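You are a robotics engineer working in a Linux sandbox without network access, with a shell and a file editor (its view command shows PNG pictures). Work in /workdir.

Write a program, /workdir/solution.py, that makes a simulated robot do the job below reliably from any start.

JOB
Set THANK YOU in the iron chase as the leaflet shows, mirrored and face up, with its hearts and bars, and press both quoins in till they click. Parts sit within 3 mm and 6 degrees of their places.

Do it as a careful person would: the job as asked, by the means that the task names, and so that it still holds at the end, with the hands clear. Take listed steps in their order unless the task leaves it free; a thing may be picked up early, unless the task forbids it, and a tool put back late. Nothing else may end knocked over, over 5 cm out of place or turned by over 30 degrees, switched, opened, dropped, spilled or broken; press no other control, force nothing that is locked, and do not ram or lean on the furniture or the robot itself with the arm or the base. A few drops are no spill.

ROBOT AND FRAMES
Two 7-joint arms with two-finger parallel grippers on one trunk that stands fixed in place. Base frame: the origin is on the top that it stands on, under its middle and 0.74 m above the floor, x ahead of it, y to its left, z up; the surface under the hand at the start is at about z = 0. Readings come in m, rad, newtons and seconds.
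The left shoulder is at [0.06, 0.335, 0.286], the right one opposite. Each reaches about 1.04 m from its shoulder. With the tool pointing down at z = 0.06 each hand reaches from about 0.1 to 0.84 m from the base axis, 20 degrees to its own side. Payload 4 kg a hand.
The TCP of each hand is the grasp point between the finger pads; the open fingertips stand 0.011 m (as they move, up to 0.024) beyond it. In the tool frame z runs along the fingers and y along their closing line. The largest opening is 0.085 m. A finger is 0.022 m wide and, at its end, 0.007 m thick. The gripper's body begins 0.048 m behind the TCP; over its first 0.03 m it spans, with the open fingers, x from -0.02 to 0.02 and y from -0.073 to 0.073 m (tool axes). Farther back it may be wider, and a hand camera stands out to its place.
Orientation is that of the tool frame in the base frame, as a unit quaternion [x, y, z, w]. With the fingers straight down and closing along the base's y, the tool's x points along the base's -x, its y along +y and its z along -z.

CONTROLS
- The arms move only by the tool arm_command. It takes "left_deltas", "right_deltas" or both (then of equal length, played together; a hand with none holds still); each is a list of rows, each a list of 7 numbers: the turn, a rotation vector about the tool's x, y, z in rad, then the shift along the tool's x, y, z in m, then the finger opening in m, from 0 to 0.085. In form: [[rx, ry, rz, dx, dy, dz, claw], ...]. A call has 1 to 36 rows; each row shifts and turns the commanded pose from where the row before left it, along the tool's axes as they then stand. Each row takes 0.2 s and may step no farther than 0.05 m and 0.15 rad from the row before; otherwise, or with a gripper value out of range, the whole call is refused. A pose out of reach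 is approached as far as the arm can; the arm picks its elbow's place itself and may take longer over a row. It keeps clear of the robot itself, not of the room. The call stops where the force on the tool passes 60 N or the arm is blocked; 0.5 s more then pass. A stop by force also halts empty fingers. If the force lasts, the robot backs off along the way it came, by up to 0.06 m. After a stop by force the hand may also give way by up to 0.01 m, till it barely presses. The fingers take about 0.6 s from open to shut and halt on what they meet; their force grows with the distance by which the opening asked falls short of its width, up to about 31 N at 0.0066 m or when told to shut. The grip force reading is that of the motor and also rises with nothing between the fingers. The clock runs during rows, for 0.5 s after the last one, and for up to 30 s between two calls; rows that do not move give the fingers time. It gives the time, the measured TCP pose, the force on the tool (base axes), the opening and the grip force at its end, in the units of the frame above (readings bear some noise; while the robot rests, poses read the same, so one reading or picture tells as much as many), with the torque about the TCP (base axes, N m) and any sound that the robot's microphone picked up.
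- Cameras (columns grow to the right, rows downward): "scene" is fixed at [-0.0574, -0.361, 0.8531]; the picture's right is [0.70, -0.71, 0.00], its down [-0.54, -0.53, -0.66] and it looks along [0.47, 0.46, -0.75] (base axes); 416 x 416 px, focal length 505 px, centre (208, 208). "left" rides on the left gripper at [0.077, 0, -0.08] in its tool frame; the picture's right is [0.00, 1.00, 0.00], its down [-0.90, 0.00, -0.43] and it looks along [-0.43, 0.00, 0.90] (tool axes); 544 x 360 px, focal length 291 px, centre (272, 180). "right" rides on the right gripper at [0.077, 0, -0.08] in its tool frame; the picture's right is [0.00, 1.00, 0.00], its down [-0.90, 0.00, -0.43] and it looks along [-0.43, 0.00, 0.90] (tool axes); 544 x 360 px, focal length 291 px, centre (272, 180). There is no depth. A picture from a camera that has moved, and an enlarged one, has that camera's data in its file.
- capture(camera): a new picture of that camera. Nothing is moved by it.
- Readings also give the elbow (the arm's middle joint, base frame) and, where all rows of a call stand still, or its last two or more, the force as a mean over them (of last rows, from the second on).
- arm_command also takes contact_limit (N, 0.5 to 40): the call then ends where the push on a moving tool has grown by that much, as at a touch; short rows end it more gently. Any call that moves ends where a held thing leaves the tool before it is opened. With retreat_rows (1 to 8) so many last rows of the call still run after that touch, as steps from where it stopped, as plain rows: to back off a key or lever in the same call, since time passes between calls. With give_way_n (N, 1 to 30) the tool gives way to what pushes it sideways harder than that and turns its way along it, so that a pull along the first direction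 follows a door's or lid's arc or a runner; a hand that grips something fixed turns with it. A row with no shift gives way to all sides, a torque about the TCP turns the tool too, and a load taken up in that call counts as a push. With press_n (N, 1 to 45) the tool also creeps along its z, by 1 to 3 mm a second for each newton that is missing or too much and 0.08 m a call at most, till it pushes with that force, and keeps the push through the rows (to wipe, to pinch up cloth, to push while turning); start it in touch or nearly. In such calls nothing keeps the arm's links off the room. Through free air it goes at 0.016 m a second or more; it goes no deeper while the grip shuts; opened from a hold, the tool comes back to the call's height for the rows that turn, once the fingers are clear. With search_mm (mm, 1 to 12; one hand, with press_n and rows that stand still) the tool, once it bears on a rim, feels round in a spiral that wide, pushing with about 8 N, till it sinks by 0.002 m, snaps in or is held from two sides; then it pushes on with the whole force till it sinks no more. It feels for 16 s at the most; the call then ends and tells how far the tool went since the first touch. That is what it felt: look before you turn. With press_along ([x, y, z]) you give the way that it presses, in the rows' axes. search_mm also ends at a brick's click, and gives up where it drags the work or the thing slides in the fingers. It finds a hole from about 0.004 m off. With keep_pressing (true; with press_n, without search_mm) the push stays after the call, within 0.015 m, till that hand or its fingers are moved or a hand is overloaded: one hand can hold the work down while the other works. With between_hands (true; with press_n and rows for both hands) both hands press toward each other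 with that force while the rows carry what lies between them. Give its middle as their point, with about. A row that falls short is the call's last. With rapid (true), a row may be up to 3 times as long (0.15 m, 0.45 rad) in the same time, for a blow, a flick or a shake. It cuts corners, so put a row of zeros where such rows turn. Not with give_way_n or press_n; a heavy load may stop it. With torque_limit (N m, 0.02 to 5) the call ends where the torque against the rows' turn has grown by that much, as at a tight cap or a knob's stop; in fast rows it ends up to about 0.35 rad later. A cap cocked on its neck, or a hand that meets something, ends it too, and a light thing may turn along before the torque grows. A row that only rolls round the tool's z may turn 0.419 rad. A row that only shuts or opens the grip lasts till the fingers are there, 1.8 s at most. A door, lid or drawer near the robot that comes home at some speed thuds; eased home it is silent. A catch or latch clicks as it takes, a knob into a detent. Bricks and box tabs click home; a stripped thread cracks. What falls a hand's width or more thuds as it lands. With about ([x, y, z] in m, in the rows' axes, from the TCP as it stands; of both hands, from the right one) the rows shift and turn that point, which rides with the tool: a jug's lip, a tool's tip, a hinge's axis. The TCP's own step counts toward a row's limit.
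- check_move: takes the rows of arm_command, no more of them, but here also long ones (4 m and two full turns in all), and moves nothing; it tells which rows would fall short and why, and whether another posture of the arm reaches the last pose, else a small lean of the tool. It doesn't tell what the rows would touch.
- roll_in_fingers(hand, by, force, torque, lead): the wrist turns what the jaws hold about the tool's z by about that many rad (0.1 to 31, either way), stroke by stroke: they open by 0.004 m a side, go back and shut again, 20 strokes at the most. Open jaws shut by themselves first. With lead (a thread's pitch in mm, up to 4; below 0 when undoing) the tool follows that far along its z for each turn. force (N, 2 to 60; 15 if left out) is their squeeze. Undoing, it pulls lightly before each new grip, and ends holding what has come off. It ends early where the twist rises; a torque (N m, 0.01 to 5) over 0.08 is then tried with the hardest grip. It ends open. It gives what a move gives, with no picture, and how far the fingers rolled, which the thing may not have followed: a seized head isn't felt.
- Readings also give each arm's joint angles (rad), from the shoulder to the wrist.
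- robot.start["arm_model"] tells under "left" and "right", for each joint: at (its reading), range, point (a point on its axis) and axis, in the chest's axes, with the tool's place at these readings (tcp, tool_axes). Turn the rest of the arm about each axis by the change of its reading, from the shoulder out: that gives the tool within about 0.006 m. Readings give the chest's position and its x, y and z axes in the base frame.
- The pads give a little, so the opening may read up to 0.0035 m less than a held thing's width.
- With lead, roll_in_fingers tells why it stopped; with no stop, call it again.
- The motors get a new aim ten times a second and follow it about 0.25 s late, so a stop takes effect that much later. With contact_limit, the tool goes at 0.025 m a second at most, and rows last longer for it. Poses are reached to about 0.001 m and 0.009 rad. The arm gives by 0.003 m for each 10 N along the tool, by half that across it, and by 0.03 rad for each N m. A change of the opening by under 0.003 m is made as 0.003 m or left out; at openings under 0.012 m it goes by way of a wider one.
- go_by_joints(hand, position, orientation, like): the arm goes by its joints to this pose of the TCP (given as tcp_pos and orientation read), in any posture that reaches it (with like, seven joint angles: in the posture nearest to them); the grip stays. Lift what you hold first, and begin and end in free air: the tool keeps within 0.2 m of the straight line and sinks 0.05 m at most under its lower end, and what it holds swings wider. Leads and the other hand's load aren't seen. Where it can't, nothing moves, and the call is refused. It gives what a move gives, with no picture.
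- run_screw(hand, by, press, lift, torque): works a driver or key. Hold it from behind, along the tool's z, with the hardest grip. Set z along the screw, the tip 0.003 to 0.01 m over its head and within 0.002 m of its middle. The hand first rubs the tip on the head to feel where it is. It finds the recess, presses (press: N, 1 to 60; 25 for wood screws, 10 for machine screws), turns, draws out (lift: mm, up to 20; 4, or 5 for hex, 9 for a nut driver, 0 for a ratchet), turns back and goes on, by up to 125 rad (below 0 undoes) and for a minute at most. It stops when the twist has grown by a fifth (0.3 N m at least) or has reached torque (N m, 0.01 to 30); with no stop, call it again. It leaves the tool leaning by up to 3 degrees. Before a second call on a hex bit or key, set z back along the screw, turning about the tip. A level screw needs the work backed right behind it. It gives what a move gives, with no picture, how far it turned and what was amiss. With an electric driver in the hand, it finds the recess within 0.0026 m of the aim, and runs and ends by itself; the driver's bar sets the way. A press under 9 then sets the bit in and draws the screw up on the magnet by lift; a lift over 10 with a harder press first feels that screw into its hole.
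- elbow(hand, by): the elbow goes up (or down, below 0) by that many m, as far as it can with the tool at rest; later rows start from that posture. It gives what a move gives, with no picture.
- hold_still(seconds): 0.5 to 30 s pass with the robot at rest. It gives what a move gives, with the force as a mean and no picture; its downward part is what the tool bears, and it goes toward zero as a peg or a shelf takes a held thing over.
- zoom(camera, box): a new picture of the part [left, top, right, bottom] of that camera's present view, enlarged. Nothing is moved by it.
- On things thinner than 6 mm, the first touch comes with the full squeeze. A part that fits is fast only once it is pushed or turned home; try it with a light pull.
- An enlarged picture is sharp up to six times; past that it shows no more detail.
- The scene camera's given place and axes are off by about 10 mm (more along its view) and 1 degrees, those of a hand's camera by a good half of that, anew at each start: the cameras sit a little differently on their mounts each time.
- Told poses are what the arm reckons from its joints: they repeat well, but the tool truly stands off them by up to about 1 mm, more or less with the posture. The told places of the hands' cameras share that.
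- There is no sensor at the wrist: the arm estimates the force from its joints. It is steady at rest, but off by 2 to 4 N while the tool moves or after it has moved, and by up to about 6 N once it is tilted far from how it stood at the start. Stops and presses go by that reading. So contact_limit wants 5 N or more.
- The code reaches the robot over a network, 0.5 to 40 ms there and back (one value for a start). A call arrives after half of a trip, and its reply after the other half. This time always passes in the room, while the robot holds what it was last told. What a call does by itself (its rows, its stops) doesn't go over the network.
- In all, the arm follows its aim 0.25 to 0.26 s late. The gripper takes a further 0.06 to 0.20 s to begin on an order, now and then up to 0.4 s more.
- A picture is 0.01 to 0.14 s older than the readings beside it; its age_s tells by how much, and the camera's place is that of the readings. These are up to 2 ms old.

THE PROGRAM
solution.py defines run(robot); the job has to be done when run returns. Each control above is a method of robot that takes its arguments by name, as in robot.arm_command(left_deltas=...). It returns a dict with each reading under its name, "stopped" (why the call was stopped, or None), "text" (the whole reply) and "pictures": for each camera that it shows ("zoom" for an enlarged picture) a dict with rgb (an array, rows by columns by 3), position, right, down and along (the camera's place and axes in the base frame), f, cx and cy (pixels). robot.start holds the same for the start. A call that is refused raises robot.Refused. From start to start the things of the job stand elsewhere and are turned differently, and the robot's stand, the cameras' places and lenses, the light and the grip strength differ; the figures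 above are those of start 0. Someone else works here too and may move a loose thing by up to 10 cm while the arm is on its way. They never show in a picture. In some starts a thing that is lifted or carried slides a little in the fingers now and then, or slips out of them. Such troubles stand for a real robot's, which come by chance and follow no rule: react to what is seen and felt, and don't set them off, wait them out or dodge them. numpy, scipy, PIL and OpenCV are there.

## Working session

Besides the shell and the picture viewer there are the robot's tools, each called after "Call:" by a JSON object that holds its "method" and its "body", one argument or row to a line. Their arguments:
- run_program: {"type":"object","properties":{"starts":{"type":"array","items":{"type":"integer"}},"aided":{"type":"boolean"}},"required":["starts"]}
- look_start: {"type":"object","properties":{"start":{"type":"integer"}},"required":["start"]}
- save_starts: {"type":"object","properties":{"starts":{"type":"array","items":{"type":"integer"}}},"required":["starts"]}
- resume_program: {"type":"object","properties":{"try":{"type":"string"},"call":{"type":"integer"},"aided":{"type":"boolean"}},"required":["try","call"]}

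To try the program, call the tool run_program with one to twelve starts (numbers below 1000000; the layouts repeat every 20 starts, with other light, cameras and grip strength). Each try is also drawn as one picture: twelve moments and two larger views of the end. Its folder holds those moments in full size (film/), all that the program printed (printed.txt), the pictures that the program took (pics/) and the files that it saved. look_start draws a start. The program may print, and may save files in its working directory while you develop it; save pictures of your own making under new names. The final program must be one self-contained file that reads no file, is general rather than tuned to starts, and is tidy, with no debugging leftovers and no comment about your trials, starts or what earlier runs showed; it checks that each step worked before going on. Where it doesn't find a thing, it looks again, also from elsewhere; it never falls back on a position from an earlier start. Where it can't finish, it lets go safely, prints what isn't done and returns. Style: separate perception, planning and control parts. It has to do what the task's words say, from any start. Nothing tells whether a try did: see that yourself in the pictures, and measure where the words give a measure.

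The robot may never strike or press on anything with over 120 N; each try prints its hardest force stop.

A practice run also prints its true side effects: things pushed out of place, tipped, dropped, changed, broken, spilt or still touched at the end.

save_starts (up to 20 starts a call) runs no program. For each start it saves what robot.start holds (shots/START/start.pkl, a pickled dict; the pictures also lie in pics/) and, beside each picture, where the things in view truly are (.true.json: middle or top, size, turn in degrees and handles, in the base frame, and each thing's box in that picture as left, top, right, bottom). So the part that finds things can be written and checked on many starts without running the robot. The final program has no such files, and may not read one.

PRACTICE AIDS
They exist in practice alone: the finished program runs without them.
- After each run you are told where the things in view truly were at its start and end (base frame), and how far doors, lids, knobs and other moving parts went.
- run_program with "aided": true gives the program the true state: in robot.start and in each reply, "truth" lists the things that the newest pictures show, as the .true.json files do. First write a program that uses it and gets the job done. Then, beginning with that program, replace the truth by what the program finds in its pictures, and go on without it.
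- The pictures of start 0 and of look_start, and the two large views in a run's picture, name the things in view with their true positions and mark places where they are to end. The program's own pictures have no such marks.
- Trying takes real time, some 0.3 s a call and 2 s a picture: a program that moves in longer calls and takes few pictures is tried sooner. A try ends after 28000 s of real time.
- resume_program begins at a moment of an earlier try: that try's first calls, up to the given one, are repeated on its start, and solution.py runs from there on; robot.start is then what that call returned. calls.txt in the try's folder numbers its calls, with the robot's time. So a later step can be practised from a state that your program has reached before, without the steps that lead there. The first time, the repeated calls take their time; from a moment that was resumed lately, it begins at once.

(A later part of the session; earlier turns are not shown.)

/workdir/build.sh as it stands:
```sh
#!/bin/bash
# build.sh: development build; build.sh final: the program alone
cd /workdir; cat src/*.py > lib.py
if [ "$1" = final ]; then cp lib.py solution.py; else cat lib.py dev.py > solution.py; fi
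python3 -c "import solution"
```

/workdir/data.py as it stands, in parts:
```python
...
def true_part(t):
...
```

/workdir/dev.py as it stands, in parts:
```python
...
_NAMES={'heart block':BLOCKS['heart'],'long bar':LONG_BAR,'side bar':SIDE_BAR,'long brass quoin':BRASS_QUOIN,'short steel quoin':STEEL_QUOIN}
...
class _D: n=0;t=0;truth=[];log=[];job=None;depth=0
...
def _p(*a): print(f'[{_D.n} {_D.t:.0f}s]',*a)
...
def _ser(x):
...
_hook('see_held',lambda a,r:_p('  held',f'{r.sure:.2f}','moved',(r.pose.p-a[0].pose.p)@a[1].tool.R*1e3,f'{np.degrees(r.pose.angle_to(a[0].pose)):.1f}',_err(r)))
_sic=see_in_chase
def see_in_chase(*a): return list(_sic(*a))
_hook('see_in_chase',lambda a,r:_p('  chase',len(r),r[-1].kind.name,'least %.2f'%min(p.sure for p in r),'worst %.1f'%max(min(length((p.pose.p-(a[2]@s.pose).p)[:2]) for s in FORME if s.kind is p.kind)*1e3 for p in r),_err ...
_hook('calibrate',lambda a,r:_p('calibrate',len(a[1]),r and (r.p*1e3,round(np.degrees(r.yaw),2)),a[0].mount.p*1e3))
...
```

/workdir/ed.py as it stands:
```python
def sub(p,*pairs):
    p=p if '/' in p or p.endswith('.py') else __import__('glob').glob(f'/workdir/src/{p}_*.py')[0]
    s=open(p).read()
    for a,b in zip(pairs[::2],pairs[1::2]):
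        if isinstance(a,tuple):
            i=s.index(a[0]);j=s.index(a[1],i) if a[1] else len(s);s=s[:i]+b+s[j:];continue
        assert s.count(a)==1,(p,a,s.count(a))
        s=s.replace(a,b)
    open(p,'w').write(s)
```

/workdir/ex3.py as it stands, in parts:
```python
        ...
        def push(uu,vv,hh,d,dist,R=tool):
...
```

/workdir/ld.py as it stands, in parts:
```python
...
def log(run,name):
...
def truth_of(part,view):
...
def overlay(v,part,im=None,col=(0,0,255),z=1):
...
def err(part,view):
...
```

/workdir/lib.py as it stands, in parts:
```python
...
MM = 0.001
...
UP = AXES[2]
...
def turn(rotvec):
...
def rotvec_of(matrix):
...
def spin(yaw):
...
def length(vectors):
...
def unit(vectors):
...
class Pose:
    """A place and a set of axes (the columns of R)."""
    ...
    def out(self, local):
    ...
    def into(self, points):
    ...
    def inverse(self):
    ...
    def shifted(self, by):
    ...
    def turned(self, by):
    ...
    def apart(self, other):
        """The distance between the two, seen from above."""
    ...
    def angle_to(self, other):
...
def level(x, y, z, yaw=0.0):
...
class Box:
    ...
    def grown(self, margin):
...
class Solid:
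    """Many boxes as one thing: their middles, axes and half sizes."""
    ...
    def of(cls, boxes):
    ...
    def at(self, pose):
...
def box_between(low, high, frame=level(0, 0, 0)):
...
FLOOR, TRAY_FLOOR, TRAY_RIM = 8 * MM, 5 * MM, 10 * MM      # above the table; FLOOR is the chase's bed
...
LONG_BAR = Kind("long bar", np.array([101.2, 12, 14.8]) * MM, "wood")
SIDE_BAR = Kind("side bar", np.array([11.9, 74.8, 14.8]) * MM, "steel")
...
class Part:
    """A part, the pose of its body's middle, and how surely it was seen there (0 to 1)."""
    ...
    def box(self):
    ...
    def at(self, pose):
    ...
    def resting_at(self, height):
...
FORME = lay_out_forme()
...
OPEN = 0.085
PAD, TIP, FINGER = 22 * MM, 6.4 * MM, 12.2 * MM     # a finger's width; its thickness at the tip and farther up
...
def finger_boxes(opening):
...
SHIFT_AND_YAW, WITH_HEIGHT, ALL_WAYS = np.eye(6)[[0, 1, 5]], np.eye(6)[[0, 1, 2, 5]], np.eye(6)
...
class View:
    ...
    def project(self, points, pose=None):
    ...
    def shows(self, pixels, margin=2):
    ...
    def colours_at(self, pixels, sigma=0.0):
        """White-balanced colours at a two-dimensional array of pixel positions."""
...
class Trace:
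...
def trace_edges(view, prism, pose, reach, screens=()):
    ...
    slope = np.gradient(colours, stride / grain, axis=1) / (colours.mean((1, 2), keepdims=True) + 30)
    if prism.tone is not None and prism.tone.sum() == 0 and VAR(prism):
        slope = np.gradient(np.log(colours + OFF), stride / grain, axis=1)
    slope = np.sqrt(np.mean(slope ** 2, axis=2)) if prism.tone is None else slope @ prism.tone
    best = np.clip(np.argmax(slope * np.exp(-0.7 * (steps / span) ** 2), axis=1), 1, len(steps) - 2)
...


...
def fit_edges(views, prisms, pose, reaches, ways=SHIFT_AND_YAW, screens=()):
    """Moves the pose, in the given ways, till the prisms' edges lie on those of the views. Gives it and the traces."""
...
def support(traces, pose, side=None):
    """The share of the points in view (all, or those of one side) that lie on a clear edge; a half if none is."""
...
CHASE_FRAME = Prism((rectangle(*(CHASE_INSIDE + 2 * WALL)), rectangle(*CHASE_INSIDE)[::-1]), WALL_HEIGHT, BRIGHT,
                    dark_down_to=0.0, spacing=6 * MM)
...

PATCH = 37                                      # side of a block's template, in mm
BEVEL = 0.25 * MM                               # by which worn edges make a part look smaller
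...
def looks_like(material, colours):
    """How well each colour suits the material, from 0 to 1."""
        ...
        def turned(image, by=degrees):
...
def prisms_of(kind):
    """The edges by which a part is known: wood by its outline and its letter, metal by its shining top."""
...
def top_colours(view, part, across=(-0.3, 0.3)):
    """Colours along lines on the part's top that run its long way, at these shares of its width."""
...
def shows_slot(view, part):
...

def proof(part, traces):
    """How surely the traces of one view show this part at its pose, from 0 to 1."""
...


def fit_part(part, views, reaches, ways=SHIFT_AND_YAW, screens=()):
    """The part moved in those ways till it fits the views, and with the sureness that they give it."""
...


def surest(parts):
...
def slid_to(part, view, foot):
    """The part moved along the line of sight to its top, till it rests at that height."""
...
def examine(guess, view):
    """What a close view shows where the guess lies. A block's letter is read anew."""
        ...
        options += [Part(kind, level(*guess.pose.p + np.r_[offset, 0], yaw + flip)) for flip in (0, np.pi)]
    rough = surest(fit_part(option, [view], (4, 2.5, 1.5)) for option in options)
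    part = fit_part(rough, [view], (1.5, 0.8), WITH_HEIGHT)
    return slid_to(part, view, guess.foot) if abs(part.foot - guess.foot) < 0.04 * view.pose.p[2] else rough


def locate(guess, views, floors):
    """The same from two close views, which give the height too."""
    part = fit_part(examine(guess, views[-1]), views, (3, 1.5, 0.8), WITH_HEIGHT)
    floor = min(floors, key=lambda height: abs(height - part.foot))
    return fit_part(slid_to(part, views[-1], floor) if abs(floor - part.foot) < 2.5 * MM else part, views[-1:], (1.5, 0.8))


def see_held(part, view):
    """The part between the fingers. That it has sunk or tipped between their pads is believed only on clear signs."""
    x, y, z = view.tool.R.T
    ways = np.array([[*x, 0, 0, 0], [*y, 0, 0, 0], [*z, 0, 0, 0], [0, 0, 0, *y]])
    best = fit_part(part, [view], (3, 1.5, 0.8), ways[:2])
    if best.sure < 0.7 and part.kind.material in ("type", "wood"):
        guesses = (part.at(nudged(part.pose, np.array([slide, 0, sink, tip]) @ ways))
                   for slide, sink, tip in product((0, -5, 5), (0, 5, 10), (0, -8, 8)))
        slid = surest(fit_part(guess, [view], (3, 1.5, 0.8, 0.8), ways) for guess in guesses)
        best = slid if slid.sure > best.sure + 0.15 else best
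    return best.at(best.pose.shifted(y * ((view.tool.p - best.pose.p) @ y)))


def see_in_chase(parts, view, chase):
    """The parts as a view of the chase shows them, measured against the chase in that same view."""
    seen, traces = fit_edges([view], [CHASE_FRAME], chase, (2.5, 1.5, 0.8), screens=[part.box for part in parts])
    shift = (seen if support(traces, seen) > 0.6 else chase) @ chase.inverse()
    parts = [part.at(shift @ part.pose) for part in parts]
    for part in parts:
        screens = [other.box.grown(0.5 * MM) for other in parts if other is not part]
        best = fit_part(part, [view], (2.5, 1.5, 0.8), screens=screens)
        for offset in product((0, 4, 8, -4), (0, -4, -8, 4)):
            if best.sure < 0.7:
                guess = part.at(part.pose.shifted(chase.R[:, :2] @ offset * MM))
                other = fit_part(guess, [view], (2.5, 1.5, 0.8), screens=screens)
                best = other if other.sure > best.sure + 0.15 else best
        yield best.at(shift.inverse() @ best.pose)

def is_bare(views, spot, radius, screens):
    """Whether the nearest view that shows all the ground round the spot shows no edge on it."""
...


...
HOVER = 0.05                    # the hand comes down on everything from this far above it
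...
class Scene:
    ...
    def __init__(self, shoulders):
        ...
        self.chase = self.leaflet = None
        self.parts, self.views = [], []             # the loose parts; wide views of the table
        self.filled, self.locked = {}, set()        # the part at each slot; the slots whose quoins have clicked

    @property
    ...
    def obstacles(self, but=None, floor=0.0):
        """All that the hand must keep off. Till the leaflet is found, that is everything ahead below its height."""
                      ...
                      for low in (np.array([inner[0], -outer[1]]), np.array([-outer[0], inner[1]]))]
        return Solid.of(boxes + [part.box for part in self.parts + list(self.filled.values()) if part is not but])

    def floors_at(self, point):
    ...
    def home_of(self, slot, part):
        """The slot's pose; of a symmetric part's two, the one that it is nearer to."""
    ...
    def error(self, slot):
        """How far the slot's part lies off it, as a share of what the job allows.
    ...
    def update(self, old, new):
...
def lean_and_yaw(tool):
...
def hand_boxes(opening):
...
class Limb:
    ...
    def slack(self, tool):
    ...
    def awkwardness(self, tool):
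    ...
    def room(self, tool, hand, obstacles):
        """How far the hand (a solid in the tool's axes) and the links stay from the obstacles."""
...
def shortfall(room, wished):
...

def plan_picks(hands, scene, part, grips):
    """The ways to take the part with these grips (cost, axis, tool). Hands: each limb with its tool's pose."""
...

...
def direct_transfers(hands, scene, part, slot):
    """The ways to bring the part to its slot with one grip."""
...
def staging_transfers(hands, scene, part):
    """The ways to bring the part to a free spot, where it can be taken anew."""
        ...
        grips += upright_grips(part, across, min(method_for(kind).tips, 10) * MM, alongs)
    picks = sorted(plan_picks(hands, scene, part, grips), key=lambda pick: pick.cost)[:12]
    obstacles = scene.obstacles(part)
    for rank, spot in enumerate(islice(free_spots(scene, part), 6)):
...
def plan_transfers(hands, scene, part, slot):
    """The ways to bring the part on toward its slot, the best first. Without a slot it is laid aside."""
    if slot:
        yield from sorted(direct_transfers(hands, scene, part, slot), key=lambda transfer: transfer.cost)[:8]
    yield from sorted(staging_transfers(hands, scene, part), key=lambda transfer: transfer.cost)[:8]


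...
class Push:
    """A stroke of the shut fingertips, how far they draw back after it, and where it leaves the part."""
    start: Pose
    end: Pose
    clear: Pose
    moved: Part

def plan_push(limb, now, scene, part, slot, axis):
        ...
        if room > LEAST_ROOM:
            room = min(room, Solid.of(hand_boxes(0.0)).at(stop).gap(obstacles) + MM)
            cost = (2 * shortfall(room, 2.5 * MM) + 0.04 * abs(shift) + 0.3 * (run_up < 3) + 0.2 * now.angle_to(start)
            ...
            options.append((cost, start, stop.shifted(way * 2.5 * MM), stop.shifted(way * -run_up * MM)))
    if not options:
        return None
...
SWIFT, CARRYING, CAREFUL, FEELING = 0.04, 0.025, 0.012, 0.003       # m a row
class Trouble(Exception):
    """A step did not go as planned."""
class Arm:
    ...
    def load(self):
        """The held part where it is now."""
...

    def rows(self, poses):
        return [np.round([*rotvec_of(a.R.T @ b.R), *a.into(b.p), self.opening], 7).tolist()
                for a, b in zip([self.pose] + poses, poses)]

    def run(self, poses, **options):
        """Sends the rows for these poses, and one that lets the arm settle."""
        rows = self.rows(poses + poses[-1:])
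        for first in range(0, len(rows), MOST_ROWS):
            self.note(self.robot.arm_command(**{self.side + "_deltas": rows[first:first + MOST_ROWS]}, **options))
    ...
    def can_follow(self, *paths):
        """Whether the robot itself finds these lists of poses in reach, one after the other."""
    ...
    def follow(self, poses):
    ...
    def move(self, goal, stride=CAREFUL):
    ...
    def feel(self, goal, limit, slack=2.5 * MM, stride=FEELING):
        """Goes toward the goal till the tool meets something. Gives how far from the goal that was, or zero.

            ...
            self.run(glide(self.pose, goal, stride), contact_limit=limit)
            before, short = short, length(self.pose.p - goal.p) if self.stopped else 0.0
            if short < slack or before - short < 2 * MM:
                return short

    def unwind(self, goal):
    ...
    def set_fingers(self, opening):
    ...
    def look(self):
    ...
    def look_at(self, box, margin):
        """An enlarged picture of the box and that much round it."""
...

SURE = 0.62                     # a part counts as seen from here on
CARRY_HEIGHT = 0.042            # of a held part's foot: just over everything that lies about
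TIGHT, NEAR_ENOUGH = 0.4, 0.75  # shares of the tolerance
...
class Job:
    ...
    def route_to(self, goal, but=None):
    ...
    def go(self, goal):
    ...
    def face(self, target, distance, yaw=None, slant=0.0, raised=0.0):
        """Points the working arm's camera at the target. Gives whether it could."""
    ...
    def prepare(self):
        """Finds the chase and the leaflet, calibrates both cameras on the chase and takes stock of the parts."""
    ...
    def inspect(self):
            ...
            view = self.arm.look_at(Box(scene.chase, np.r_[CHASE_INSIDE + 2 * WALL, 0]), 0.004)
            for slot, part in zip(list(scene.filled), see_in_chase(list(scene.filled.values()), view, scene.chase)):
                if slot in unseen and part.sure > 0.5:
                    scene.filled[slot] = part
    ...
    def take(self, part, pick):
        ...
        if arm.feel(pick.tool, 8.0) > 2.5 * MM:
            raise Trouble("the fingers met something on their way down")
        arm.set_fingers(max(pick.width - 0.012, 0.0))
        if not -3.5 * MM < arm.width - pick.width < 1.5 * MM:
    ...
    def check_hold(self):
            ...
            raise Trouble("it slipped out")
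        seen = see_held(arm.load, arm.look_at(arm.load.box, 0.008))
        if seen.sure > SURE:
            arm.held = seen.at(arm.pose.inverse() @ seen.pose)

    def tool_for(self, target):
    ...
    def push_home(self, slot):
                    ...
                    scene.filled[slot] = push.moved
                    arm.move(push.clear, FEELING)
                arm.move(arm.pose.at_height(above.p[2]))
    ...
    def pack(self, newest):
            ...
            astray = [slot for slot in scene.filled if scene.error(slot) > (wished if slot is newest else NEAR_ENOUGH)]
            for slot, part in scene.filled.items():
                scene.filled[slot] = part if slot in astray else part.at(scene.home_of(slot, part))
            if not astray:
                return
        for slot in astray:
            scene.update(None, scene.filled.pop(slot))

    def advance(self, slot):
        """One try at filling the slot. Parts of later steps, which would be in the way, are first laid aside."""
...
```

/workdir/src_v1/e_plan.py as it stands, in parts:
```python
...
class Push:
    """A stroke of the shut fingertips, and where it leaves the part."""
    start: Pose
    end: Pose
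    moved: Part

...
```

View /workdir/v/m.png

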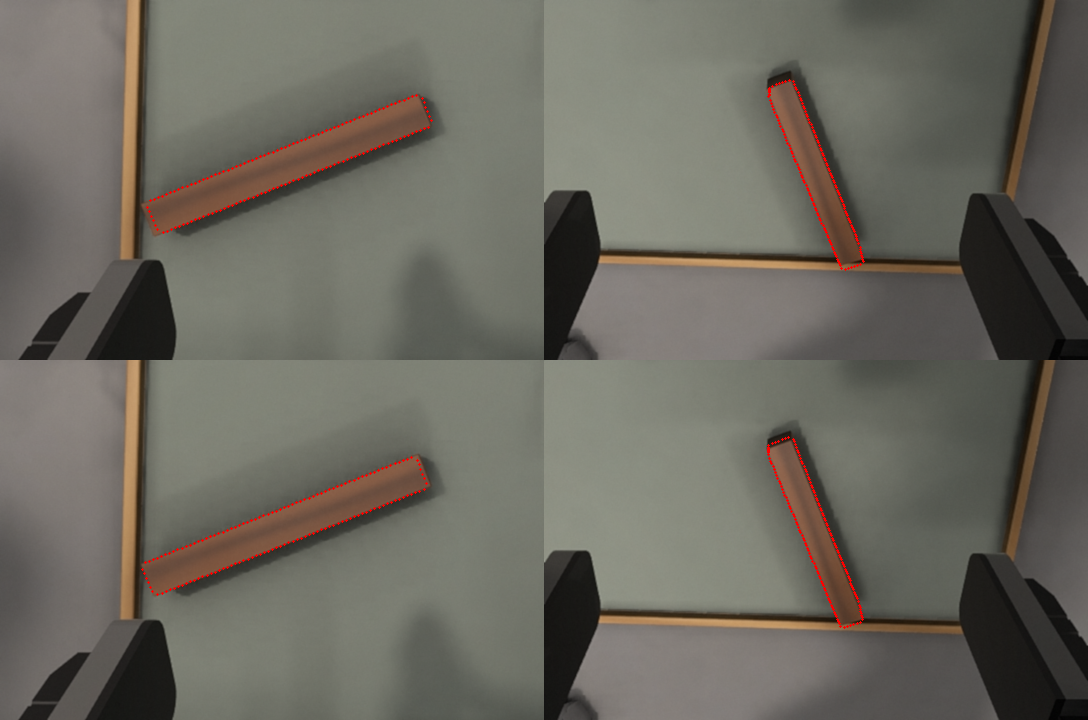

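```bash
cd /workdir && python3 - <<'E'
from ed import sub
sub('c',"    if prism.tone is not None and prism.tone.sum() == 0 and VAR(prism):\n        slope = np.gradient(np.log(colours + OFF), stride / grain, axis=1)\n","")
sub('d',('def proof(part, traces):','def fit_part('),'''def fills(view, part):
    """How well a bar's colour fills it from end to end, and stops there."""
    along, half = part.pose.R[:, 0], part.kind.size[0] / 2
    toward = unit(np.cross(np.cross(along, view.pose.p - part.pose.p), along))
    across = np.cross(along, toward)
    runs = np.array([-half + 5 * MM, -half / 3, half / 3, half - 5 * MM, -half - 5 * MM, half + 5 * MM])
    offsets = np.array([[5 * toward + side * across for side in (-3, 0, 3)]] * 4 + [np.outer((-7, 0, 7), toward)] * 2)
    pixels = view.project(part.pose.p + runs[:, None, None] * along + offsets * MM)
    suits = looks_like(part.kind.material, view.colours_at(pixels, 1.0))
    return np.r_[suits[:4].mean(1), 1 - suits[4:].min(1)][view.shows(pixels).all(1)].min(initial=1.0)


def proof(part, traces):
    """How surely the traces of one view show this part at its pose, from 0 to 1."""
    view, outline = traces[0].view, support(traces[:1], part.pose)
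    if part.kind.face:
        return min(support(traces[1:], part.pose), 0.3 + outline)
    if part.kind.material == "wood":
        return (outline + fills(view, part)) / 2
    sides = [support(traces, part.pose, side) for side in set(traces[0].prism.sides[traces[0].seen])] or [0.5]
    colour = looks_like(part.kind.material, top_colours(view, part)).mean()
    slot = not part.kind.slotted or shows_slot(view, part)
    return min(np.mean(sides), min(sides) + 0.3, colour + 0.3) * slot


''',
'''    rough = surest(fit_part(option''','''    else:
        options += [guess.at(guess.pose.shifted(guess.pose.R[:, np.argmax(guess.kind.size)] * s * MM)) for s in (-7, 7)]
    rough = surest(fit_part(option''',
'fit_part(rough, [view], (1.5, 0.8), WITH_HEIGHT)','fit_part(rough, [view], (2.5, 1.5, 0.8), WITH_HEIGHT)',
'''    part = fit_part(examine(guess, views[-1]), views, (3, 1.5, 0.8), WITH_HEIGHT)
''','''    starts = (examine(slid_to(guess, views[-1], foot), views[-1]) for foot in {guess.foot, *floors})
    part = surest(fit_part(start, views, (3, 1.5, 0.8), WITH_HEIGHT) for start in starts)
''',
('def see_held(','def is_bare('),'''def see_held(part, view):
    """The part between the fingers. One view can't tell a slide from a sink, so its word counts half."""
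    x, y, _ = view.tool.R.T
    seen = fit_part(part, [view], (3, 1.5, 0.8), np.array([[*x, 0, 0, 0], [*y, 0, 0, 0]]))
    pose = part.pose.shifted((seen.pose.p - part.pose.p) / 2) if seen.sure > SURE else part.pose
    return Part(part.kind, pose.shifted(y * ((view.tool.p - pose.p) @ y)), seen.sure)


def see_in_chase(parts, view, chase):
    """The parts that are expected there as a view shows them, measured against the chase in that same view."""
    seen, traces = fit_edges([view], [CHASE_FRAME], chase, (2.5, 1.5, 0.8), screens=[part.box for part in parts])
    shift = (seen if support(traces, seen) > 0.6 else chase) @ chase.inverse()
    parts = [part.at(shift @ part.pose) for part in parts]
    offsets = sorted(product((0, 4, 8, 12, 16, 20, -4), (0, -4, -8, -12, 4)), key=np.linalg.norm)
    for k, part in sorted(enumerate(parts), key=lambda item: not item[1].kind.face):
        screens = [other.box.grown(0.5 * MM) for other in parts[:k] + parts[k + 1:]]
        parts[k] = replace(part, sure=0.0)
        for offset in offsets:
            if parts[k].sure < 0.7:
                guess = part.at(part.pose.shifted(chase.R[:, :2] @ offset * MM))
                other = fit_part(guess, [view], (2.5, 1.5, 0.8), screens=screens)
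                parts[k] = other if other.sure > parts[k].sure + 0.15 else parts[k]
    return [part.at(shift.inverse() @ part.pose) for part in parts]


''',
'''PATCH = 37 ''','''SURE = 0.62                                     # a part counts as seen from here on
PATCH = 37 ''')
sub('g','SURE = 0.62                     # a part counts as seen from here on\n','',
'''        seen = see_held(arm.load, arm.look_at(arm.load.box, 0.008))
        if seen.sure > SURE:
            arm.held = seen.at(arm.pose.inverse() @ seen.pose)
''','''        seen = see_held(arm.load, arm.look_at(arm.load.box, 0.008))
        arm.held = seen.at(arm.pose.inverse() @ seen.pose)
''',
'''            for slot, part in zip(list(scene.filled), see_in_chase(list(scene.filled.values()), view, scene.chase)):
''','''            expected = [part.at(scene.home_of(slot, part)) for slot, part in scene.filled.items()]
            for slot, part in zip(list(scene.filled), see_in_chase(expected, view, scene.chase)):
''',
'''            for slot, part in scene.filled.items():
                scene.filled[slot] = part if slot in astray else part.at(scene.home_of(slot, part))
''','',
'''        for slot in astray:
            scene.update(None, scene.filled.pop(slot))
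''','''        for slot in astray:
            if scene.error(slot) > (1 if slot is newest else 2):
                scene.update(None, scene.filled.pop(slot))
''',
'arm.move(push.clear, FEELING)','arm.move(push.start, CAREFUL / 2)',
'''            raise Trouble("the fingers met something on their way down")
''','''            self.scene.note_bump(arm.pose, pick.opening)
            raise Trouble("the fingers met something on their way down")
''')
sub('f','''            before, short = short, length(self.pose.p - goal.p) if self.stopped else 0.0
''','''            before, short = short, length(self.pose.p - goal.p)
            if not self.stopped and short > 1.5 * MM:
                self.run([self.pose], goal)     # a touch too soft to stop the call: the arm still aims at the goal
''','Gives how far from the goal that was, or zero.','Gives how far from the goal it stays.',
'''    def rows(self, poses):
        return [np.round([*rotvec_of(a.R.T @ b.R), *a.into(b.p), self.opening], 7).tolist()
                for a, b in zip([self.pose] + poses, poses)]

    def run(self, poses, **options):
        """Sends the rows for these poses, and one that lets the arm settle."""
        rows = self.rows(poses + poses[-1:])
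''','''    def rows(self, poses, aim=None):
        return [np.round([*rotvec_of(a.R.T @ b.R), *a.into(b.p), self.opening], 7).tolist()
                for a, b in zip([aim or self.pose] + poses, poses)]

    def run(self, poses, aim=None, **options):
        """Sends the rows for these poses, and one that lets the arm settle."""
        rows = self.rows(poses + poses[-1:], aim)
''')
sub('e','''        self.parts, self.views = [], []             # the loose parts; wide views of the table
''','''        self.parts, self.views = [], []             # the loose parts; wide views of the table
        self.bumps = []                             # where fingertips met something low, such as a tray's rim
''',
'''        return Solid.of(boxes + [part.box for part in self.parts + list(self.filled.values()) if part is not but])
''','''        boxes += [part.box for part in self.parts + list(self.filled.values()) if part is not but]
        return Solid.of(boxes + self.bumps)

    def note_bump(self, tool, opening):
        for tip in finger_boxes(opening)[::2]:
            corners = tool.out(tip.corners)
            foot = level(*corners.mean(0)[:2], 0, lean_and_yaw(tool)[1])
            if corners[:, 2].min() < TRAY_RIM + 2.5 * MM:
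                self.bumps.append(box_between((-PAD / 2, -TIP / 2, 0), (PAD / 2, TIP / 2, TRAY_RIM), foot))
''',
'''    """A stroke of the shut fingertips, how far they draw back after it, and where it leaves the part."""
    start: Pose
    end: Pose
    clear: Pose
''','''    """A stroke of the shut fingertips, and where it leaves the part."""
    start: Pose
    end: Pose
''',
('            room = min(room, Solid.of(hand_boxes(0.0)).at(stop)','    if not options'),'''            cost = (2 * shortfall(room, 4 * MM) + 0.03 * abs(shift) + 0.5 * (run_up < 3) + 0.2 * now.angle_to(start)
                    + limb.awkwardness(start))
            options.append((cost, start, stop.shifted(way * 2 * MM)))
''',
'''    if slot:
        yield from sorted(direct_transfers(hands, scene, part, slot), key=lambda transfer: transfer.cost)[:8]
    yield from sorted(staging_transfers(hands, scene, part), key=lambda transfer: transfer.cost)[:8]
''','''    if slot:
        yield from distinct(direct_transfers(hands, scene, part, slot), lambda transfer: transfer.pick)[:10]
    yield from distinct(staging_transfers(hands, scene, part), lambda transfer: transfer.pick)
''',
'''    picks = sorted(plan_picks(hands, scene, part, grips), key=lambda pick: pick.cost)[:12]
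''','''    picks = distinct(plan_picks(hands, scene, part, grips), lambda pick: pick)[:12]
''',
'''def plan_picks(''','''def distinct(options, pick_of):
    """The options by rising cost; of those that take the part with the same arm and the same axes, only the first."""
    first = {}
    for option in sorted(options, key=lambda option: option.cost):
        first.setdefault((pick_of(option).limb, *pick_of(option).tool.R.round(2).flat), option)
    return list(first.values())


def plan_picks(''')
sub('dev.py',"_sic=see_in_chase\ndef see_in_chase(*a): return list(_sic(*a))\n","")
E
./build.sh; cat > s14.py <<'E'
import lib,sys
from ld import *
runs=['021_start%d'%k for k in (2,3,4,5,6,7,8)]+['020_start3']
if sys.argv[1]=='l':
    R={}
    for run in runs:
      for k,a,r in log(run,'locate'):
        n=locate(*a);e=err(n,a[1][-1])
        if r.sure>0.5: R.setdefault(run,[]).append((n.kind,n.sure,e,k))
        elif n.sure>0.5: print('FALSE?',run,k,n.kind.name,n.sure,e)
    for grp,f in (('block',lambda k:bool(k.face)),('bar',lambda k:k is LONG_BAR),('metal',lambda k:k.material in('steel','brass'))):
        E=np.array([np.r_[s,e-np.median([x[2] for x in rs],0)*[1,1,0,0],int(run[-1]),c] for run,rs in R.items() for k,s,e,c in rs if f(k)])
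        print('locate',grp,len(E),'sure',np.percentile(E[:,0],[0,5,50]),'xy',np.percentile(length(E[:,1:3]),[50,90,100]),'z',np.abs(E[:,3]).max().round(1),'yaw',np.percentile(abs(E[:,4]),[90,100]))
        print(E[(E[:,0]<.7)|(length(E[:,1:4])>2)])
else:
    G={}
    for run in runs:
      for k,a,r in list(log(run,'see_in_chase'))[5:]:
        if len(a[0])<6: continue
        ex=[]
        for p in a[0]:
            s=min((s for s in FORME if s.kind is p.kind),key=lambda s:(a[2]@s.pose).apart(p.pose));h=a[2]@s.pose
            ex.append(p.at(h.turned(spin(np.pi)) if h.R[:,0]@p.pose.R[:,0]<0 else h))
        ps=see_in_chase(ex,*a[1:]);es=np.array([err(p,a[1]) for p in ps]);m=np.median(es,0)*[1,1,0,0]
        for p,e in zip(ps,es): G.setdefault('block' if p.kind.face else p.kind.name,[]).append(np.r_[p.sure,e-m,int(run[-1]),k])
    for grp in G:
        E=np.array(G[grp]);print('chase',grp,len(E),'sure',np.percentile(E[:,0],[0,5,50]),'xy',np.percentile(length(E[:,1:3]),[50,90,100]),'yaw',np.percentile(abs(E[:,4]),[90,100]))
        print(E[(E[:,0]<.6)|(length(E[:,1:3])>1.6)][:12])
E
(python3 s14.py l > v/a.txt & python3 s14.py c > v/b.txt; wait); cat v/a.txt v/b.txt
```

```text
locate block 93 sure [0.63 0.74 0.94] xy [0.51 1.27 8.24] z 4.7 yaw [0.58 1.98]
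[[  0.63   2.76   1.08   4.7    1.98   2.   485.  ]
 [  0.96  -2.48   5.67  -0.3   -0.19   4.   117.  ]
 [  0.98  -3.31   5.63  -0.3    0.3    4.   150.  ]
 [  0.96  -3.7    5.85  -0.3   -0.18   4.   183.  ]
 [  0.95  -3.14   6.1   -0.3    0.04   4.   215.  ]
 [  0.98  -2.92   7.71  -0.3   -0.21   4.   247.  ]
 [  0.69  -0.62  -0.18  -0.3    0.36   3.   356.  ]]
locate bar 39 sure [0.81 0.88 0.96] xy [0.35 0.94 6.5 ] z 0.6 yaw [0.38 0.43]
[[  0.81  -2.06   6.17  -0.6    0.21   4.   312.  ]]
locate metal 9 sure [0.85 0.86 0.89] xy [0.65 0.93 1.06] z 0.6 yaw [0.42 0.51]
[]
chase block 611 sure [0.69 0.78 0.91] xy [0.35 0.67 1.31] yaw [0.43 1.44]
[]
chase long bar 90 sure [0.31 0.69 0.92] xy [ 0.64  2.14 18.45] yaw [  0.97 179.92]
[[   0.31  -17.94    0.14   -4.6   179.92    3.    332.  ]
 [   0.32  -18.44   -0.44   -4.6   179.92    3.    335.  ]
 [   0.83    1.63   -0.21   -0.6    -0.8     3.    686.  ]
 [   0.83    3.03   -0.49   -0.6    -0.29    3.   1308.  ]
 [   0.79    2.91   -0.4    -0.6    -0.46    3.   1340.  ]
 [   0.83    1.89   -0.03   -0.6    -1.09    5.    463.  ]
 [   0.84    2.64    0.1    -0.6     0.4     5.    527.  ]
 [   0.83    2.6     0.01   -0.6    -0.14    5.    530.  ]
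 [   0.73    1.88    0.12   -0.6    -1.89    6.    609.  ]
 [   0.82    3.1    -0.04   -0.6    -0.01    8.    566.  ]
 [   0.84    1.77   -0.45   -0.6    -1.52    3.    447.  ]
 [   0.87    1.99   -0.49   -0.6    -1.34    3.    453.  ]]
chase side bar 12 sure [0.69 0.73 0.8 ] xy [0.41 0.52 0.81] yaw [0.25 0.32]
[]
chase brass quoin 9 sure [0.79 0.81 0.89] xy [0.2  0.35 0.42] yaw [0.23 0.23]
[]
chase steel quoin 6 sure [0.81 0.81 0.87] xy [0.19 0.41 0.51] yaw [0.42 0.44]
[]
```

```bash
cd /workdir && cat > s16.py <<'E'
from ld import *
ims=[]
for run,c in (('021_start2',485),):
  for k,a,r in log(run,'locate'):
    if k!=c: continue
    g,vs,fl=a;print(err(g,vs[-1]),fl)
    for foot in {g.foot,*fl}:
        s=examine(slid_to(g,vs[-1],foot),vs[-1]);p=fit_part(s,vs,(3,1.5,.8),WITH_HEIGHT)
        print(foot,s.sure,err(s,vs[-1]),p.sure,err(p,vs[-1]))
    t=true_part(truth_of(g,vs[-1]));p=fit_part(t,vs,(3,1.5,.8));print(p.sure,err(p,vs[-1]))
    for v in vs:
        _,tr=fit_edges([v],prisms_of(p.kind),p.pose,(.8,));print([support([x],p.pose) for x in tr])
        ims.append(overlay(v,p,z=1))
mont(ims[:4],'v/m.png',2)
E
python3 s16.py
```

```text
[-1.01 -3.1   2.2   0.06] [0.0, 0.005]
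0.0 0.8655523585442518 [-0.43 -1.24 -0.3   0.08] 0.6735501334581862 [ 0.33 -0.86  2.79  0.17]
0.0025000000000000005 0.8661103295434508 [ 0.74 -0.73  2.2   0.08] 0.6731186466403256 [ 0.33 -0.86  2.79  0.18]
0.005 0.8639024999638405 [ 1.9  -0.21  4.7   0.09] 0.6722696089594582 [ 0.33 -0.86  2.79  0.19]
0.4741540784280933 [-0.62 -0.98 -0.3  -2.19]
[0.41146182116438684, 0.35014255373399006]
[0.796773186558643, 0.7128510627403681]
```

View /workdir/v/m.png

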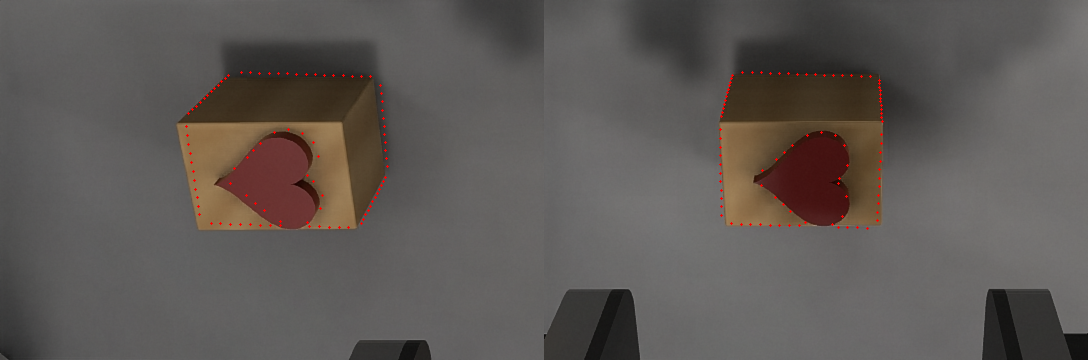

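```bash
cd /workdir && python3 - <<'E'
from ed import sub
sub('d','''    else:
        options += [guess.at(guess.pose.shifted(guess.pose.R[:, np.argmax(guess.kind.size)] * s * MM)) for s in (-7, 7)]
    rough = surest(fit_part(option, [view], (4, 2.5, 1.5)) for option in options)
''','''    rough = surest(fit_part(option, [view], (4, 2.5, 1.5)) for option in options)
    if rough.sure < SURE:
        along = guess.pose.R[:, np.argmax(guess.kind.size)]
        rough = surest(fit_part(guess.at(guess.pose.shifted(along * s * MM)), [view], (4, 2.5, 1.5)) for s in (-7, 0, 7))
''','other.box.grown(0.5 * MM) for other','other.box.grown((0.5 if part.kind.face else 1.5) * MM) for other')
E
./build.sh; python3 s14.py c | grep -A8 'long bar'
cat > ex7.py <<'E'

def _run(robot):
    job=Job(robot);job.prepare();sc=job.scene
    rng=np.random.default_rng(int(sc.parts[0].pose.p[0]*1e5))
    parts=[p for p in sc.parts if p.sure>0.8 and p.kind.name not in 'ERS']
    parts=[p for p in parts if not p.kind.face]+[p for p in parts if p.kind.face][:7]
    spots=[sc.chase.out([x,y,0]) for x,y in ((-.075,.02),(.03,-.055),(.1,.03),(-.04,-.076),(0,.0))]+[sc.chase.out([x,y,0]) for x,y in ((.155,0.03),(-.145,0.0),(.2,-.095))]
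    rng.shuffle(spots)
    for i,part in enumerate(parts):
        try:
            if part not in sc.parts: continue
            plan=job.choose_transfer(part,None)
            part=job.look_before_taking(part,plan.pick);plan=job.choose_transfer(part,None)
            job.go(plan.pick.tool.shifted(UP*HOVER));job.take(part,plan.pick);arm=job.arm
            arm.move(arm.pose.shifted(UP*.045))
            for _ in range(30):
                place=spots[-1] if i%2 and spots else plan.target.p
                a=rng.uniform(0,6.3);axis=np.array([np.cos(a),np.sin(a),0])
                if not part.kind.face: axis=arm.load.pose.R[:,np.argmax(part.kind.size)]*rng.choice([-1,1])
                target=arm.held.at(Pose(place,spin(rng.uniform(-2,2))@turn(axis*rng.uniform(.6,.95)*(i%4!=3))@arm.load.pose.R)).resting_at(0.042).pose
                tool=job.tool_for(target)
                path=arm.limb.slack(tool)>0.05 and arm.limb.room(tool,arm.solid,sc.obstacles())>.003 and job.route_to(tool)
                if path and arm.can_follow(path): break
            else: path=None
            if i%2 and spots: spots.pop()
            if path: arm.follow(path)
            here=arm.load.pose.p;arm.held=None;arm.set_fingers(OPEN);arm.move(arm.pose.shifted(UP*.05))
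            job.face(here*[1,1,0],0.24);views=[arm.look()]
            T=[t for t in _D.truth if _NAMES.get(t['name']) is part.kind]
            t=min(T,key=lambda t:length(np.array(t['centre'])-here));c=np.array(t['centre']);_p(t,'from',here*1e3)
            yaw=lean_and_yaw(arm.pose)[1];box=Box(level(*c),np.ones(3)*max(part.kind.size)*[1,1,0]+UP*.025)
            for k in range(4):
                if job.face(c,0.19,yaw+k*np.pi/2,0.7): views.append(arm.look_at(box,0.012))
            _D.log.append(('fallen',_D.n,_ser([part.kind,level(*here),views,sc.chase,sc.parts]),t))
            sc.parts.append(Part(part.kind,level(*c,np.radians(t['yaw']+(90 if part.kind is SIDE_BAR else 0))),0.5))
        except Trouble as e:
            print(e);job.recover()
E
cat lib.py dev.py ex7.py > solution.py
```

```text
chase long bar 90 sure [0.3  0.83 0.96] xy [ 0.53  1.39 18.45] yaw [  1.14 179.91]
[[  0.3  -17.92   0.2   -4.6  179.89   3.   332.  ]
 [  0.32 -18.44  -0.41  -4.6  179.91   3.   335.  ]
 [  0.93   1.64  -0.2   -0.6   -1.14   3.   699.  ]
 [  0.79   2.55   0.02  -0.6    0.38   5.   533.  ]
 [  0.71   2.25   0.16  -0.6   -0.25   6.   609.  ]
 [  0.89   1.54  -0.49  -0.6   -1.25   3.   447.  ]
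 [  0.91   1.85  -0.5   -0.6   -1.25   3.   453.  ]]
chase side bar 12 sure [0.71 0.75 0.82] xy [0.45 0.58 0.61] yaw [0.29 0.4 ]
```

Call:
{"method": "run_program", "body": {
  "starts": [0,5,6,8],
  "aided": true
}}

```text
start 0: the program ran to its end; ended at 557 s after 465 calls; force stops 0; side effects: none; picture: runs/023_start0/film.png
truly, at the start (base frame, m): letter k block middle [0.455, 0.075, 0.012], turned -35.0 degrees; letter n block middle [0.318, 0.433, 0.012], turned 124.0 degrees; letter a block middle [0.446, -0.037, 0.012], turned 50.0 degrees; letter h block middle [0.351, 0.126, 0.017], turned 91.0 degrees; letter t block middle [0.47, 0.215, 0.012], turned 147.0 degrees; heart block middle [0.183, 0.274, 0.012], turned -122.0 degrees; letter u block middle [0.454, 0.018, 0.012], turned -24.0 degrees; letter o block middle [0.205, -0.084, 0.012], turned -106.0 degrees; letter y block middle [0.112, 0.167, 0.012], turned 28.0 degrees; heart block middle [0.604, 0.325, 0.012], turned 32.0 degrees; long bar middle [0.413, -0.239, 0.013], turned -89.0 degrees; long bar middle [0.188, 0.004, 0.008], turned 69.0 degrees; long brass quoin middle [0.308, -0.193, 0.015], turned -26.0 degrees; type forme leaflet middle [0.586, -0.031, 0.133], turned -89.0 degrees; letter e block middle [0.406, 0.24, 0.017], turned -86.0 degrees; letter r block middle [0.338, 0.267, 0.017], turned -94.0 degrees
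truly, at the end (base frame, m): letter k block middle [0.34, 0.094, 0.013], turned 34.0 degrees; letter n block middle [0.318, 0.433, 0.012], turned 124.0 degrees; letter a block middle [0.381, -0.185, 0.017], turned -39.0 degrees; letter h block middle [0.351, 0.126, 0.017], turned 90.0 degrees; letter t block middle [0.317, 0.219, 0.017], turned 154.0 degrees; heart block middle [0.265, -0.263, 0.014], turned 152.0 degrees; letter u block middle [0.24, 0.095, 0.012], turned -105.0 degrees; letter o block middle [0.378, 0.009, 0.021], turned -159.0 degrees; letter y block middle [0.267, 0.138, 0.016], turned -143.0 degrees; heart block middle [0.604, 0.325, 0.012], turned 32.0 degrees; long bar middle [0.54, 0.413, 0.006], turned 11.0 degrees; long bar middle [0.188, 0.004, 0.008], turned 69.0 degrees; short steel quoin middle [0.122, -0.152, 0.01], turned -22.0 degrees; long brass quoin middle [0.376, -0.144, 0.015], turned 1.0 degrees; wood type tray middle [0.338, 0.24, 0.005], turned -90.0 degrees; letter e block middle [0.406, 0.24, 0.017], turned -86.0 degrees
                                                                                                                                                                                                                                                                                                                                                                                                                                                                                                                                                                                                                                                                                                                                                                                                                                                                                                                                                                                                                                                                                                                                                                                                                                                                                                                                                                 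                                                                                                                                                                                                                                                                                                                                                                                                                                                                                                                                                                                                                                                                                                                                                                                                                                                                                                                                                                                                                                                                                                                                                                                                                                 .

start 5: the program ran to its end; ended at 570 s after 461 calls; force stops 0; side effects: none; picture: runs/023_start5/film.png
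truly, at the start (base frame, m): letter k block middle [0.163, 0.187, 0.012], turned -108.0 degrees; letter n block middle [0.349, 0.147, 0.017], turned -5.0 degrees; letter a block middle [0.32, 0.261, 0.017], turned 160.0 degrees; letter h block middle [0.471, 0.149, 0.017], turned -126.0 degrees; letter t block middle [0.239, 0.095, 0.012], turned -52.0 degrees; heart block middle [0.495, -0.103, 0.012], turned 59.0 degrees; letter u block middle [0.637, 0.241, 0.012], turned 55.0 degrees; letter o block middle [0.239, -0.037, 0.012], turned 63.0 degrees; letter y block middle [0.446, 0.451, 0.012], turned -75.0 degrees; heart block middle [0.524, 0.247, 0.012], turned -94.0 degrees; long bar middle [0.198, -0.131, 0.008], turned 157.0 degrees; long bar middle [0.381, -0.34, 0.013], turned 129.0 degrees; side bar middle [0.403, -0.262, 0.013], turned -53.0 degrees; short steel quoin middle [0.297, -0.048, 0.01], turned -169.0 degrees; long brass quoin middle [0.262, 0.026, 0.01], turned 43.0 degrees; letter e block middle [0.456, 0.24, 0.017], turned -86.0 degrees
truly, at the end (base frame, m): letter k block middle [0.131, 0.178, 0.013], turned -178.0 degrees; letter n block middle [0.349, 0.147, 0.017], turned -5.0 degrees; letter a block middle [0.255, 0.298, 0.012], turned 114.0 degrees; letter t block middle [0.344, -0.06, 0.032], turned -135.0 degrees; heart block middle [0.541, -0.383, 0.012], turned 142.0 degrees; letter u block middle [0.302, -0.228, 0.017], turned 158.0 degrees; letter o block middle [0.386, 0.014, 0.019], turned 85.0 degrees; long bar middle [0.198, -0.131, 0.008], turned 157.0 degrees; long bar middle [0.5, -0.473, 0.008], turned 143.0 degrees; side bar middle [0.092, -0.236, 0.008], turned -55.0 degrees; short steel quoin middle [0.149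, -0.042, 0.01], turned -162.0 degrees; long brass quoin middle [0.279, 0.024, 0.01], turned 67.0 degrees; bar tray middle [0.338, -0.341, 0.005], turned -105.0 degrees; type forme leaflet middle [0.639, -0.03, 0.133], turned -90.0 degrees
                                                                                                                                                                                                                                                                                                                                                                                                                                                                                                                                                                                                                                                                                                                                                                                                                                                                                                                                                                                                                                                                                                                                                                                                                                                                                                                                                                                                                                                                                                                                                                                                                                                                                                                                                                                                                                                                                                                                                                                                                                                                                                                                                                                                                                                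                                                                                                                                                                                                                                                                                                                                                  .

start 6: the program ran to its end; ended at 560 s after 449 calls; force stops 0; side effects: none; picture: runs/023_start6/film.png
truly, at the start (base frame, m): letter k block middle [0.294, 0.07, 0.012], turned -104.0 degrees; letter n block middle [0.285, -0.05, 0.012], turned -130.0 degrees; letter a block middle [0.566, 0.215, 0.012], turned 12.0 degrees; letter h block middle [0.431, 0.41, 0.012], turned -86.0 degrees; letter t block middle [0.493, -0.047, 0.012], turned 12.0 degrees; heart block middle [0.534, 0.385, 0.012], turned -42.0 degrees; letter u block middle [0.439, 0.202, 0.017], turned 119.0 degrees; letter o block middle [0.199, 0.065, 0.012], turned -33.0 degrees; letter y block middle [0.289, 0.023, 0.012], turned -120.0 degrees; heart block middle [0.332, 0.208, 0.017], turned -41.0 degrees; long bar middle [0.329, -0.478, 0.008], turned -39.0 degrees; long bar middle [0.339, -0.244, 0.013], turned 34.0 degrees; side bar middle [0.453, -0.371, 0.013], turned -8.0 degrees; short steel quoin middle [0.207, -0.093, 0.01], turned -125.0 degrees; long brass quoin middle [0.15, -0.336, 0.01], turned 138.0 degrees; type forme leaflet middle [0.639, -0.03, 0.133], turned -90.0 degrees
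truly, at the end (base frame, m): letter k block middle [0.384, -0.026, 0.02], turned 165.0 degrees; letter n block middle [0.442, -0.141, 0.02], turned -93.0 degrees; letter h block middle [0.431, 0.41, 0.012], turned -86.0 degrees; letter t block middle [0.474, -0.177, 0.014], turned -99.0 degrees; heart block middle [0.534, 0.385, 0.012], turned -42.0 degrees; letter u block middle [0.416, 0.045, 0.032], turned 173.0 degrees; letter o block middle [0.366, -0.231, 0.016], turned -92.0 degrees; letter y block middle [0.119, -0.013, 0.013], turned -163.0 degrees; heart block middle [0.224, 0.202, 0.013], turned 96.0 degrees; long bar middle [0.107, 0.222, 0.008], turned -101.0 degrees; long bar middle [0.23, -0.217, 0.008], turned 85.0 degrees; side bar middle [0.396, 0.114, 0.018], turned -103.0 degrees; short steel quoin middle [0.14, -0.119, 0.01], turned -126.0 degrees; long brass quoin middle [0.15, -0.336, 0.01], turned 138.0 degrees; type forme leaflet middle [0.639, -0.03, 0.133], turned -90.0 degrees; letter e block middle [0.456, 0.24, 0.017], turned -86.0 degrees
                                                                                                                                                                                                                                                                                                                                                                                                                                                                                                                                                                                                                                                                                                                                                                                                                                                                                                                                                                                                                                                                                                                                                                                                                                                                                                                                                            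                                                                                                                                                                                                                                                                                                                                                                                                                                                                                                                                                                                                                                                                                                                                                                                                                                                                                                                                                                                                                                                                                                                                                                                                                                      .

start 8: the program ran to its end; ended at 547 s after 447 calls; force stops 0; side effects: none; picture: runs/023_start8/film.png
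truly, at the start (base frame, m): letter k block middle [0.44, 0.119, 0.017], turned 85.0 degrees; letter n block middle [0.234, -0.131, 0.012], turned 51.0 degrees; letter a block middle [0.246, 0.118, 0.012], turned -2.0 degrees; letter h block middle [0.391, 0.044, 0.012], turned -92.0 degrees; letter t block middle [0.527, 0.327, 0.012], turned -155.0 degrees; heart block middle [0.438, 0.24, 0.017], turned -102.0 degrees; letter u block middle [0.252, -0.072, 0.012], turned -133.0 degrees; letter o block middle [0.498, 0.004, 0.012], turned -18.0 degrees; letter y block middle [0.489, -0.06, 0.012], turned -176.0 degrees; heart block middle [0.187, 0.179, 0.012], turned -62.0 degrees; long bar middle [0.45, -0.333, 0.013], turned -98.0 degrees; long bar middle [0.307, -0.056, 0.008], turned -96.0 degrees; side bar middle [0.321, -0.204, 0.008], turned -180.0 degrees; short steel quoin middle [0.398, -0.365, 0.015], turned -172.0 degrees; long brass quoin middle [0.385, -0.293, 0.015], turned 92.0 degrees; letter e block middle [0.456, 0.19, 0.017], turned -86.0 degrees
truly, at the end (base frame, m): letter k block middle [0.44, 0.119, 0.017], turned 85.0 degrees; letter n block middle [0.17, -0.109, 0.011], turned 71.0 degrees; letter a block middle [0.174, 0.116, 0.012], turned -2.0 degrees; letter h block middle [0.152, -0.171, 0.013], turned -176.0 degrees; letter t block middle [0.527, 0.327, 0.012], turned -155.0 degrees; heart block middle [0.438, 0.24, 0.017], turned -102.0 degrees; letter u block middle [0.247, -0.015, 0.01], turned -179.0 degrees; letter o block middle [0.387, -0.275, 0.018], turned -126.0 degrees; letter y block middle [0.211, -0.306, 0.013], turned -55.0 degrees; heart block middle [0.416, -0.255, 0.017], turned 82.0 degrees; long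 bar middle [0.45, -0.333, 0.013], turned -98.0 degrees; long bar middle [0.105, -0.161, 0.008], turned -102.0 degrees; side bar middle [0.466, -0.213, 0.008], turned -158.0 degrees; short steel quoin middle [0.318, 0.127, 0.017], turned 151.0 degrees; long brass quoin middle [0.194, -0.002, 0.012], turned 78.0 degrees; bar tray middle [0.38, -0.368, 0.005], turned -98.0 degrees
                                                                                                                                                                                                                                                                                                                                                                                                                                                                                                                                                                                                                                                                                                                                                                                                                                                                                                                                                                                                                                                                                                                                                                                                                                                                                                                                                                                                                                                                                                                                                                                                                                                                                                                                                                                                                                                                                                                                                                                                                                                                                                  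                                                                                                                                                                                                                                                                                                                                                                                                                                                                                                .
```

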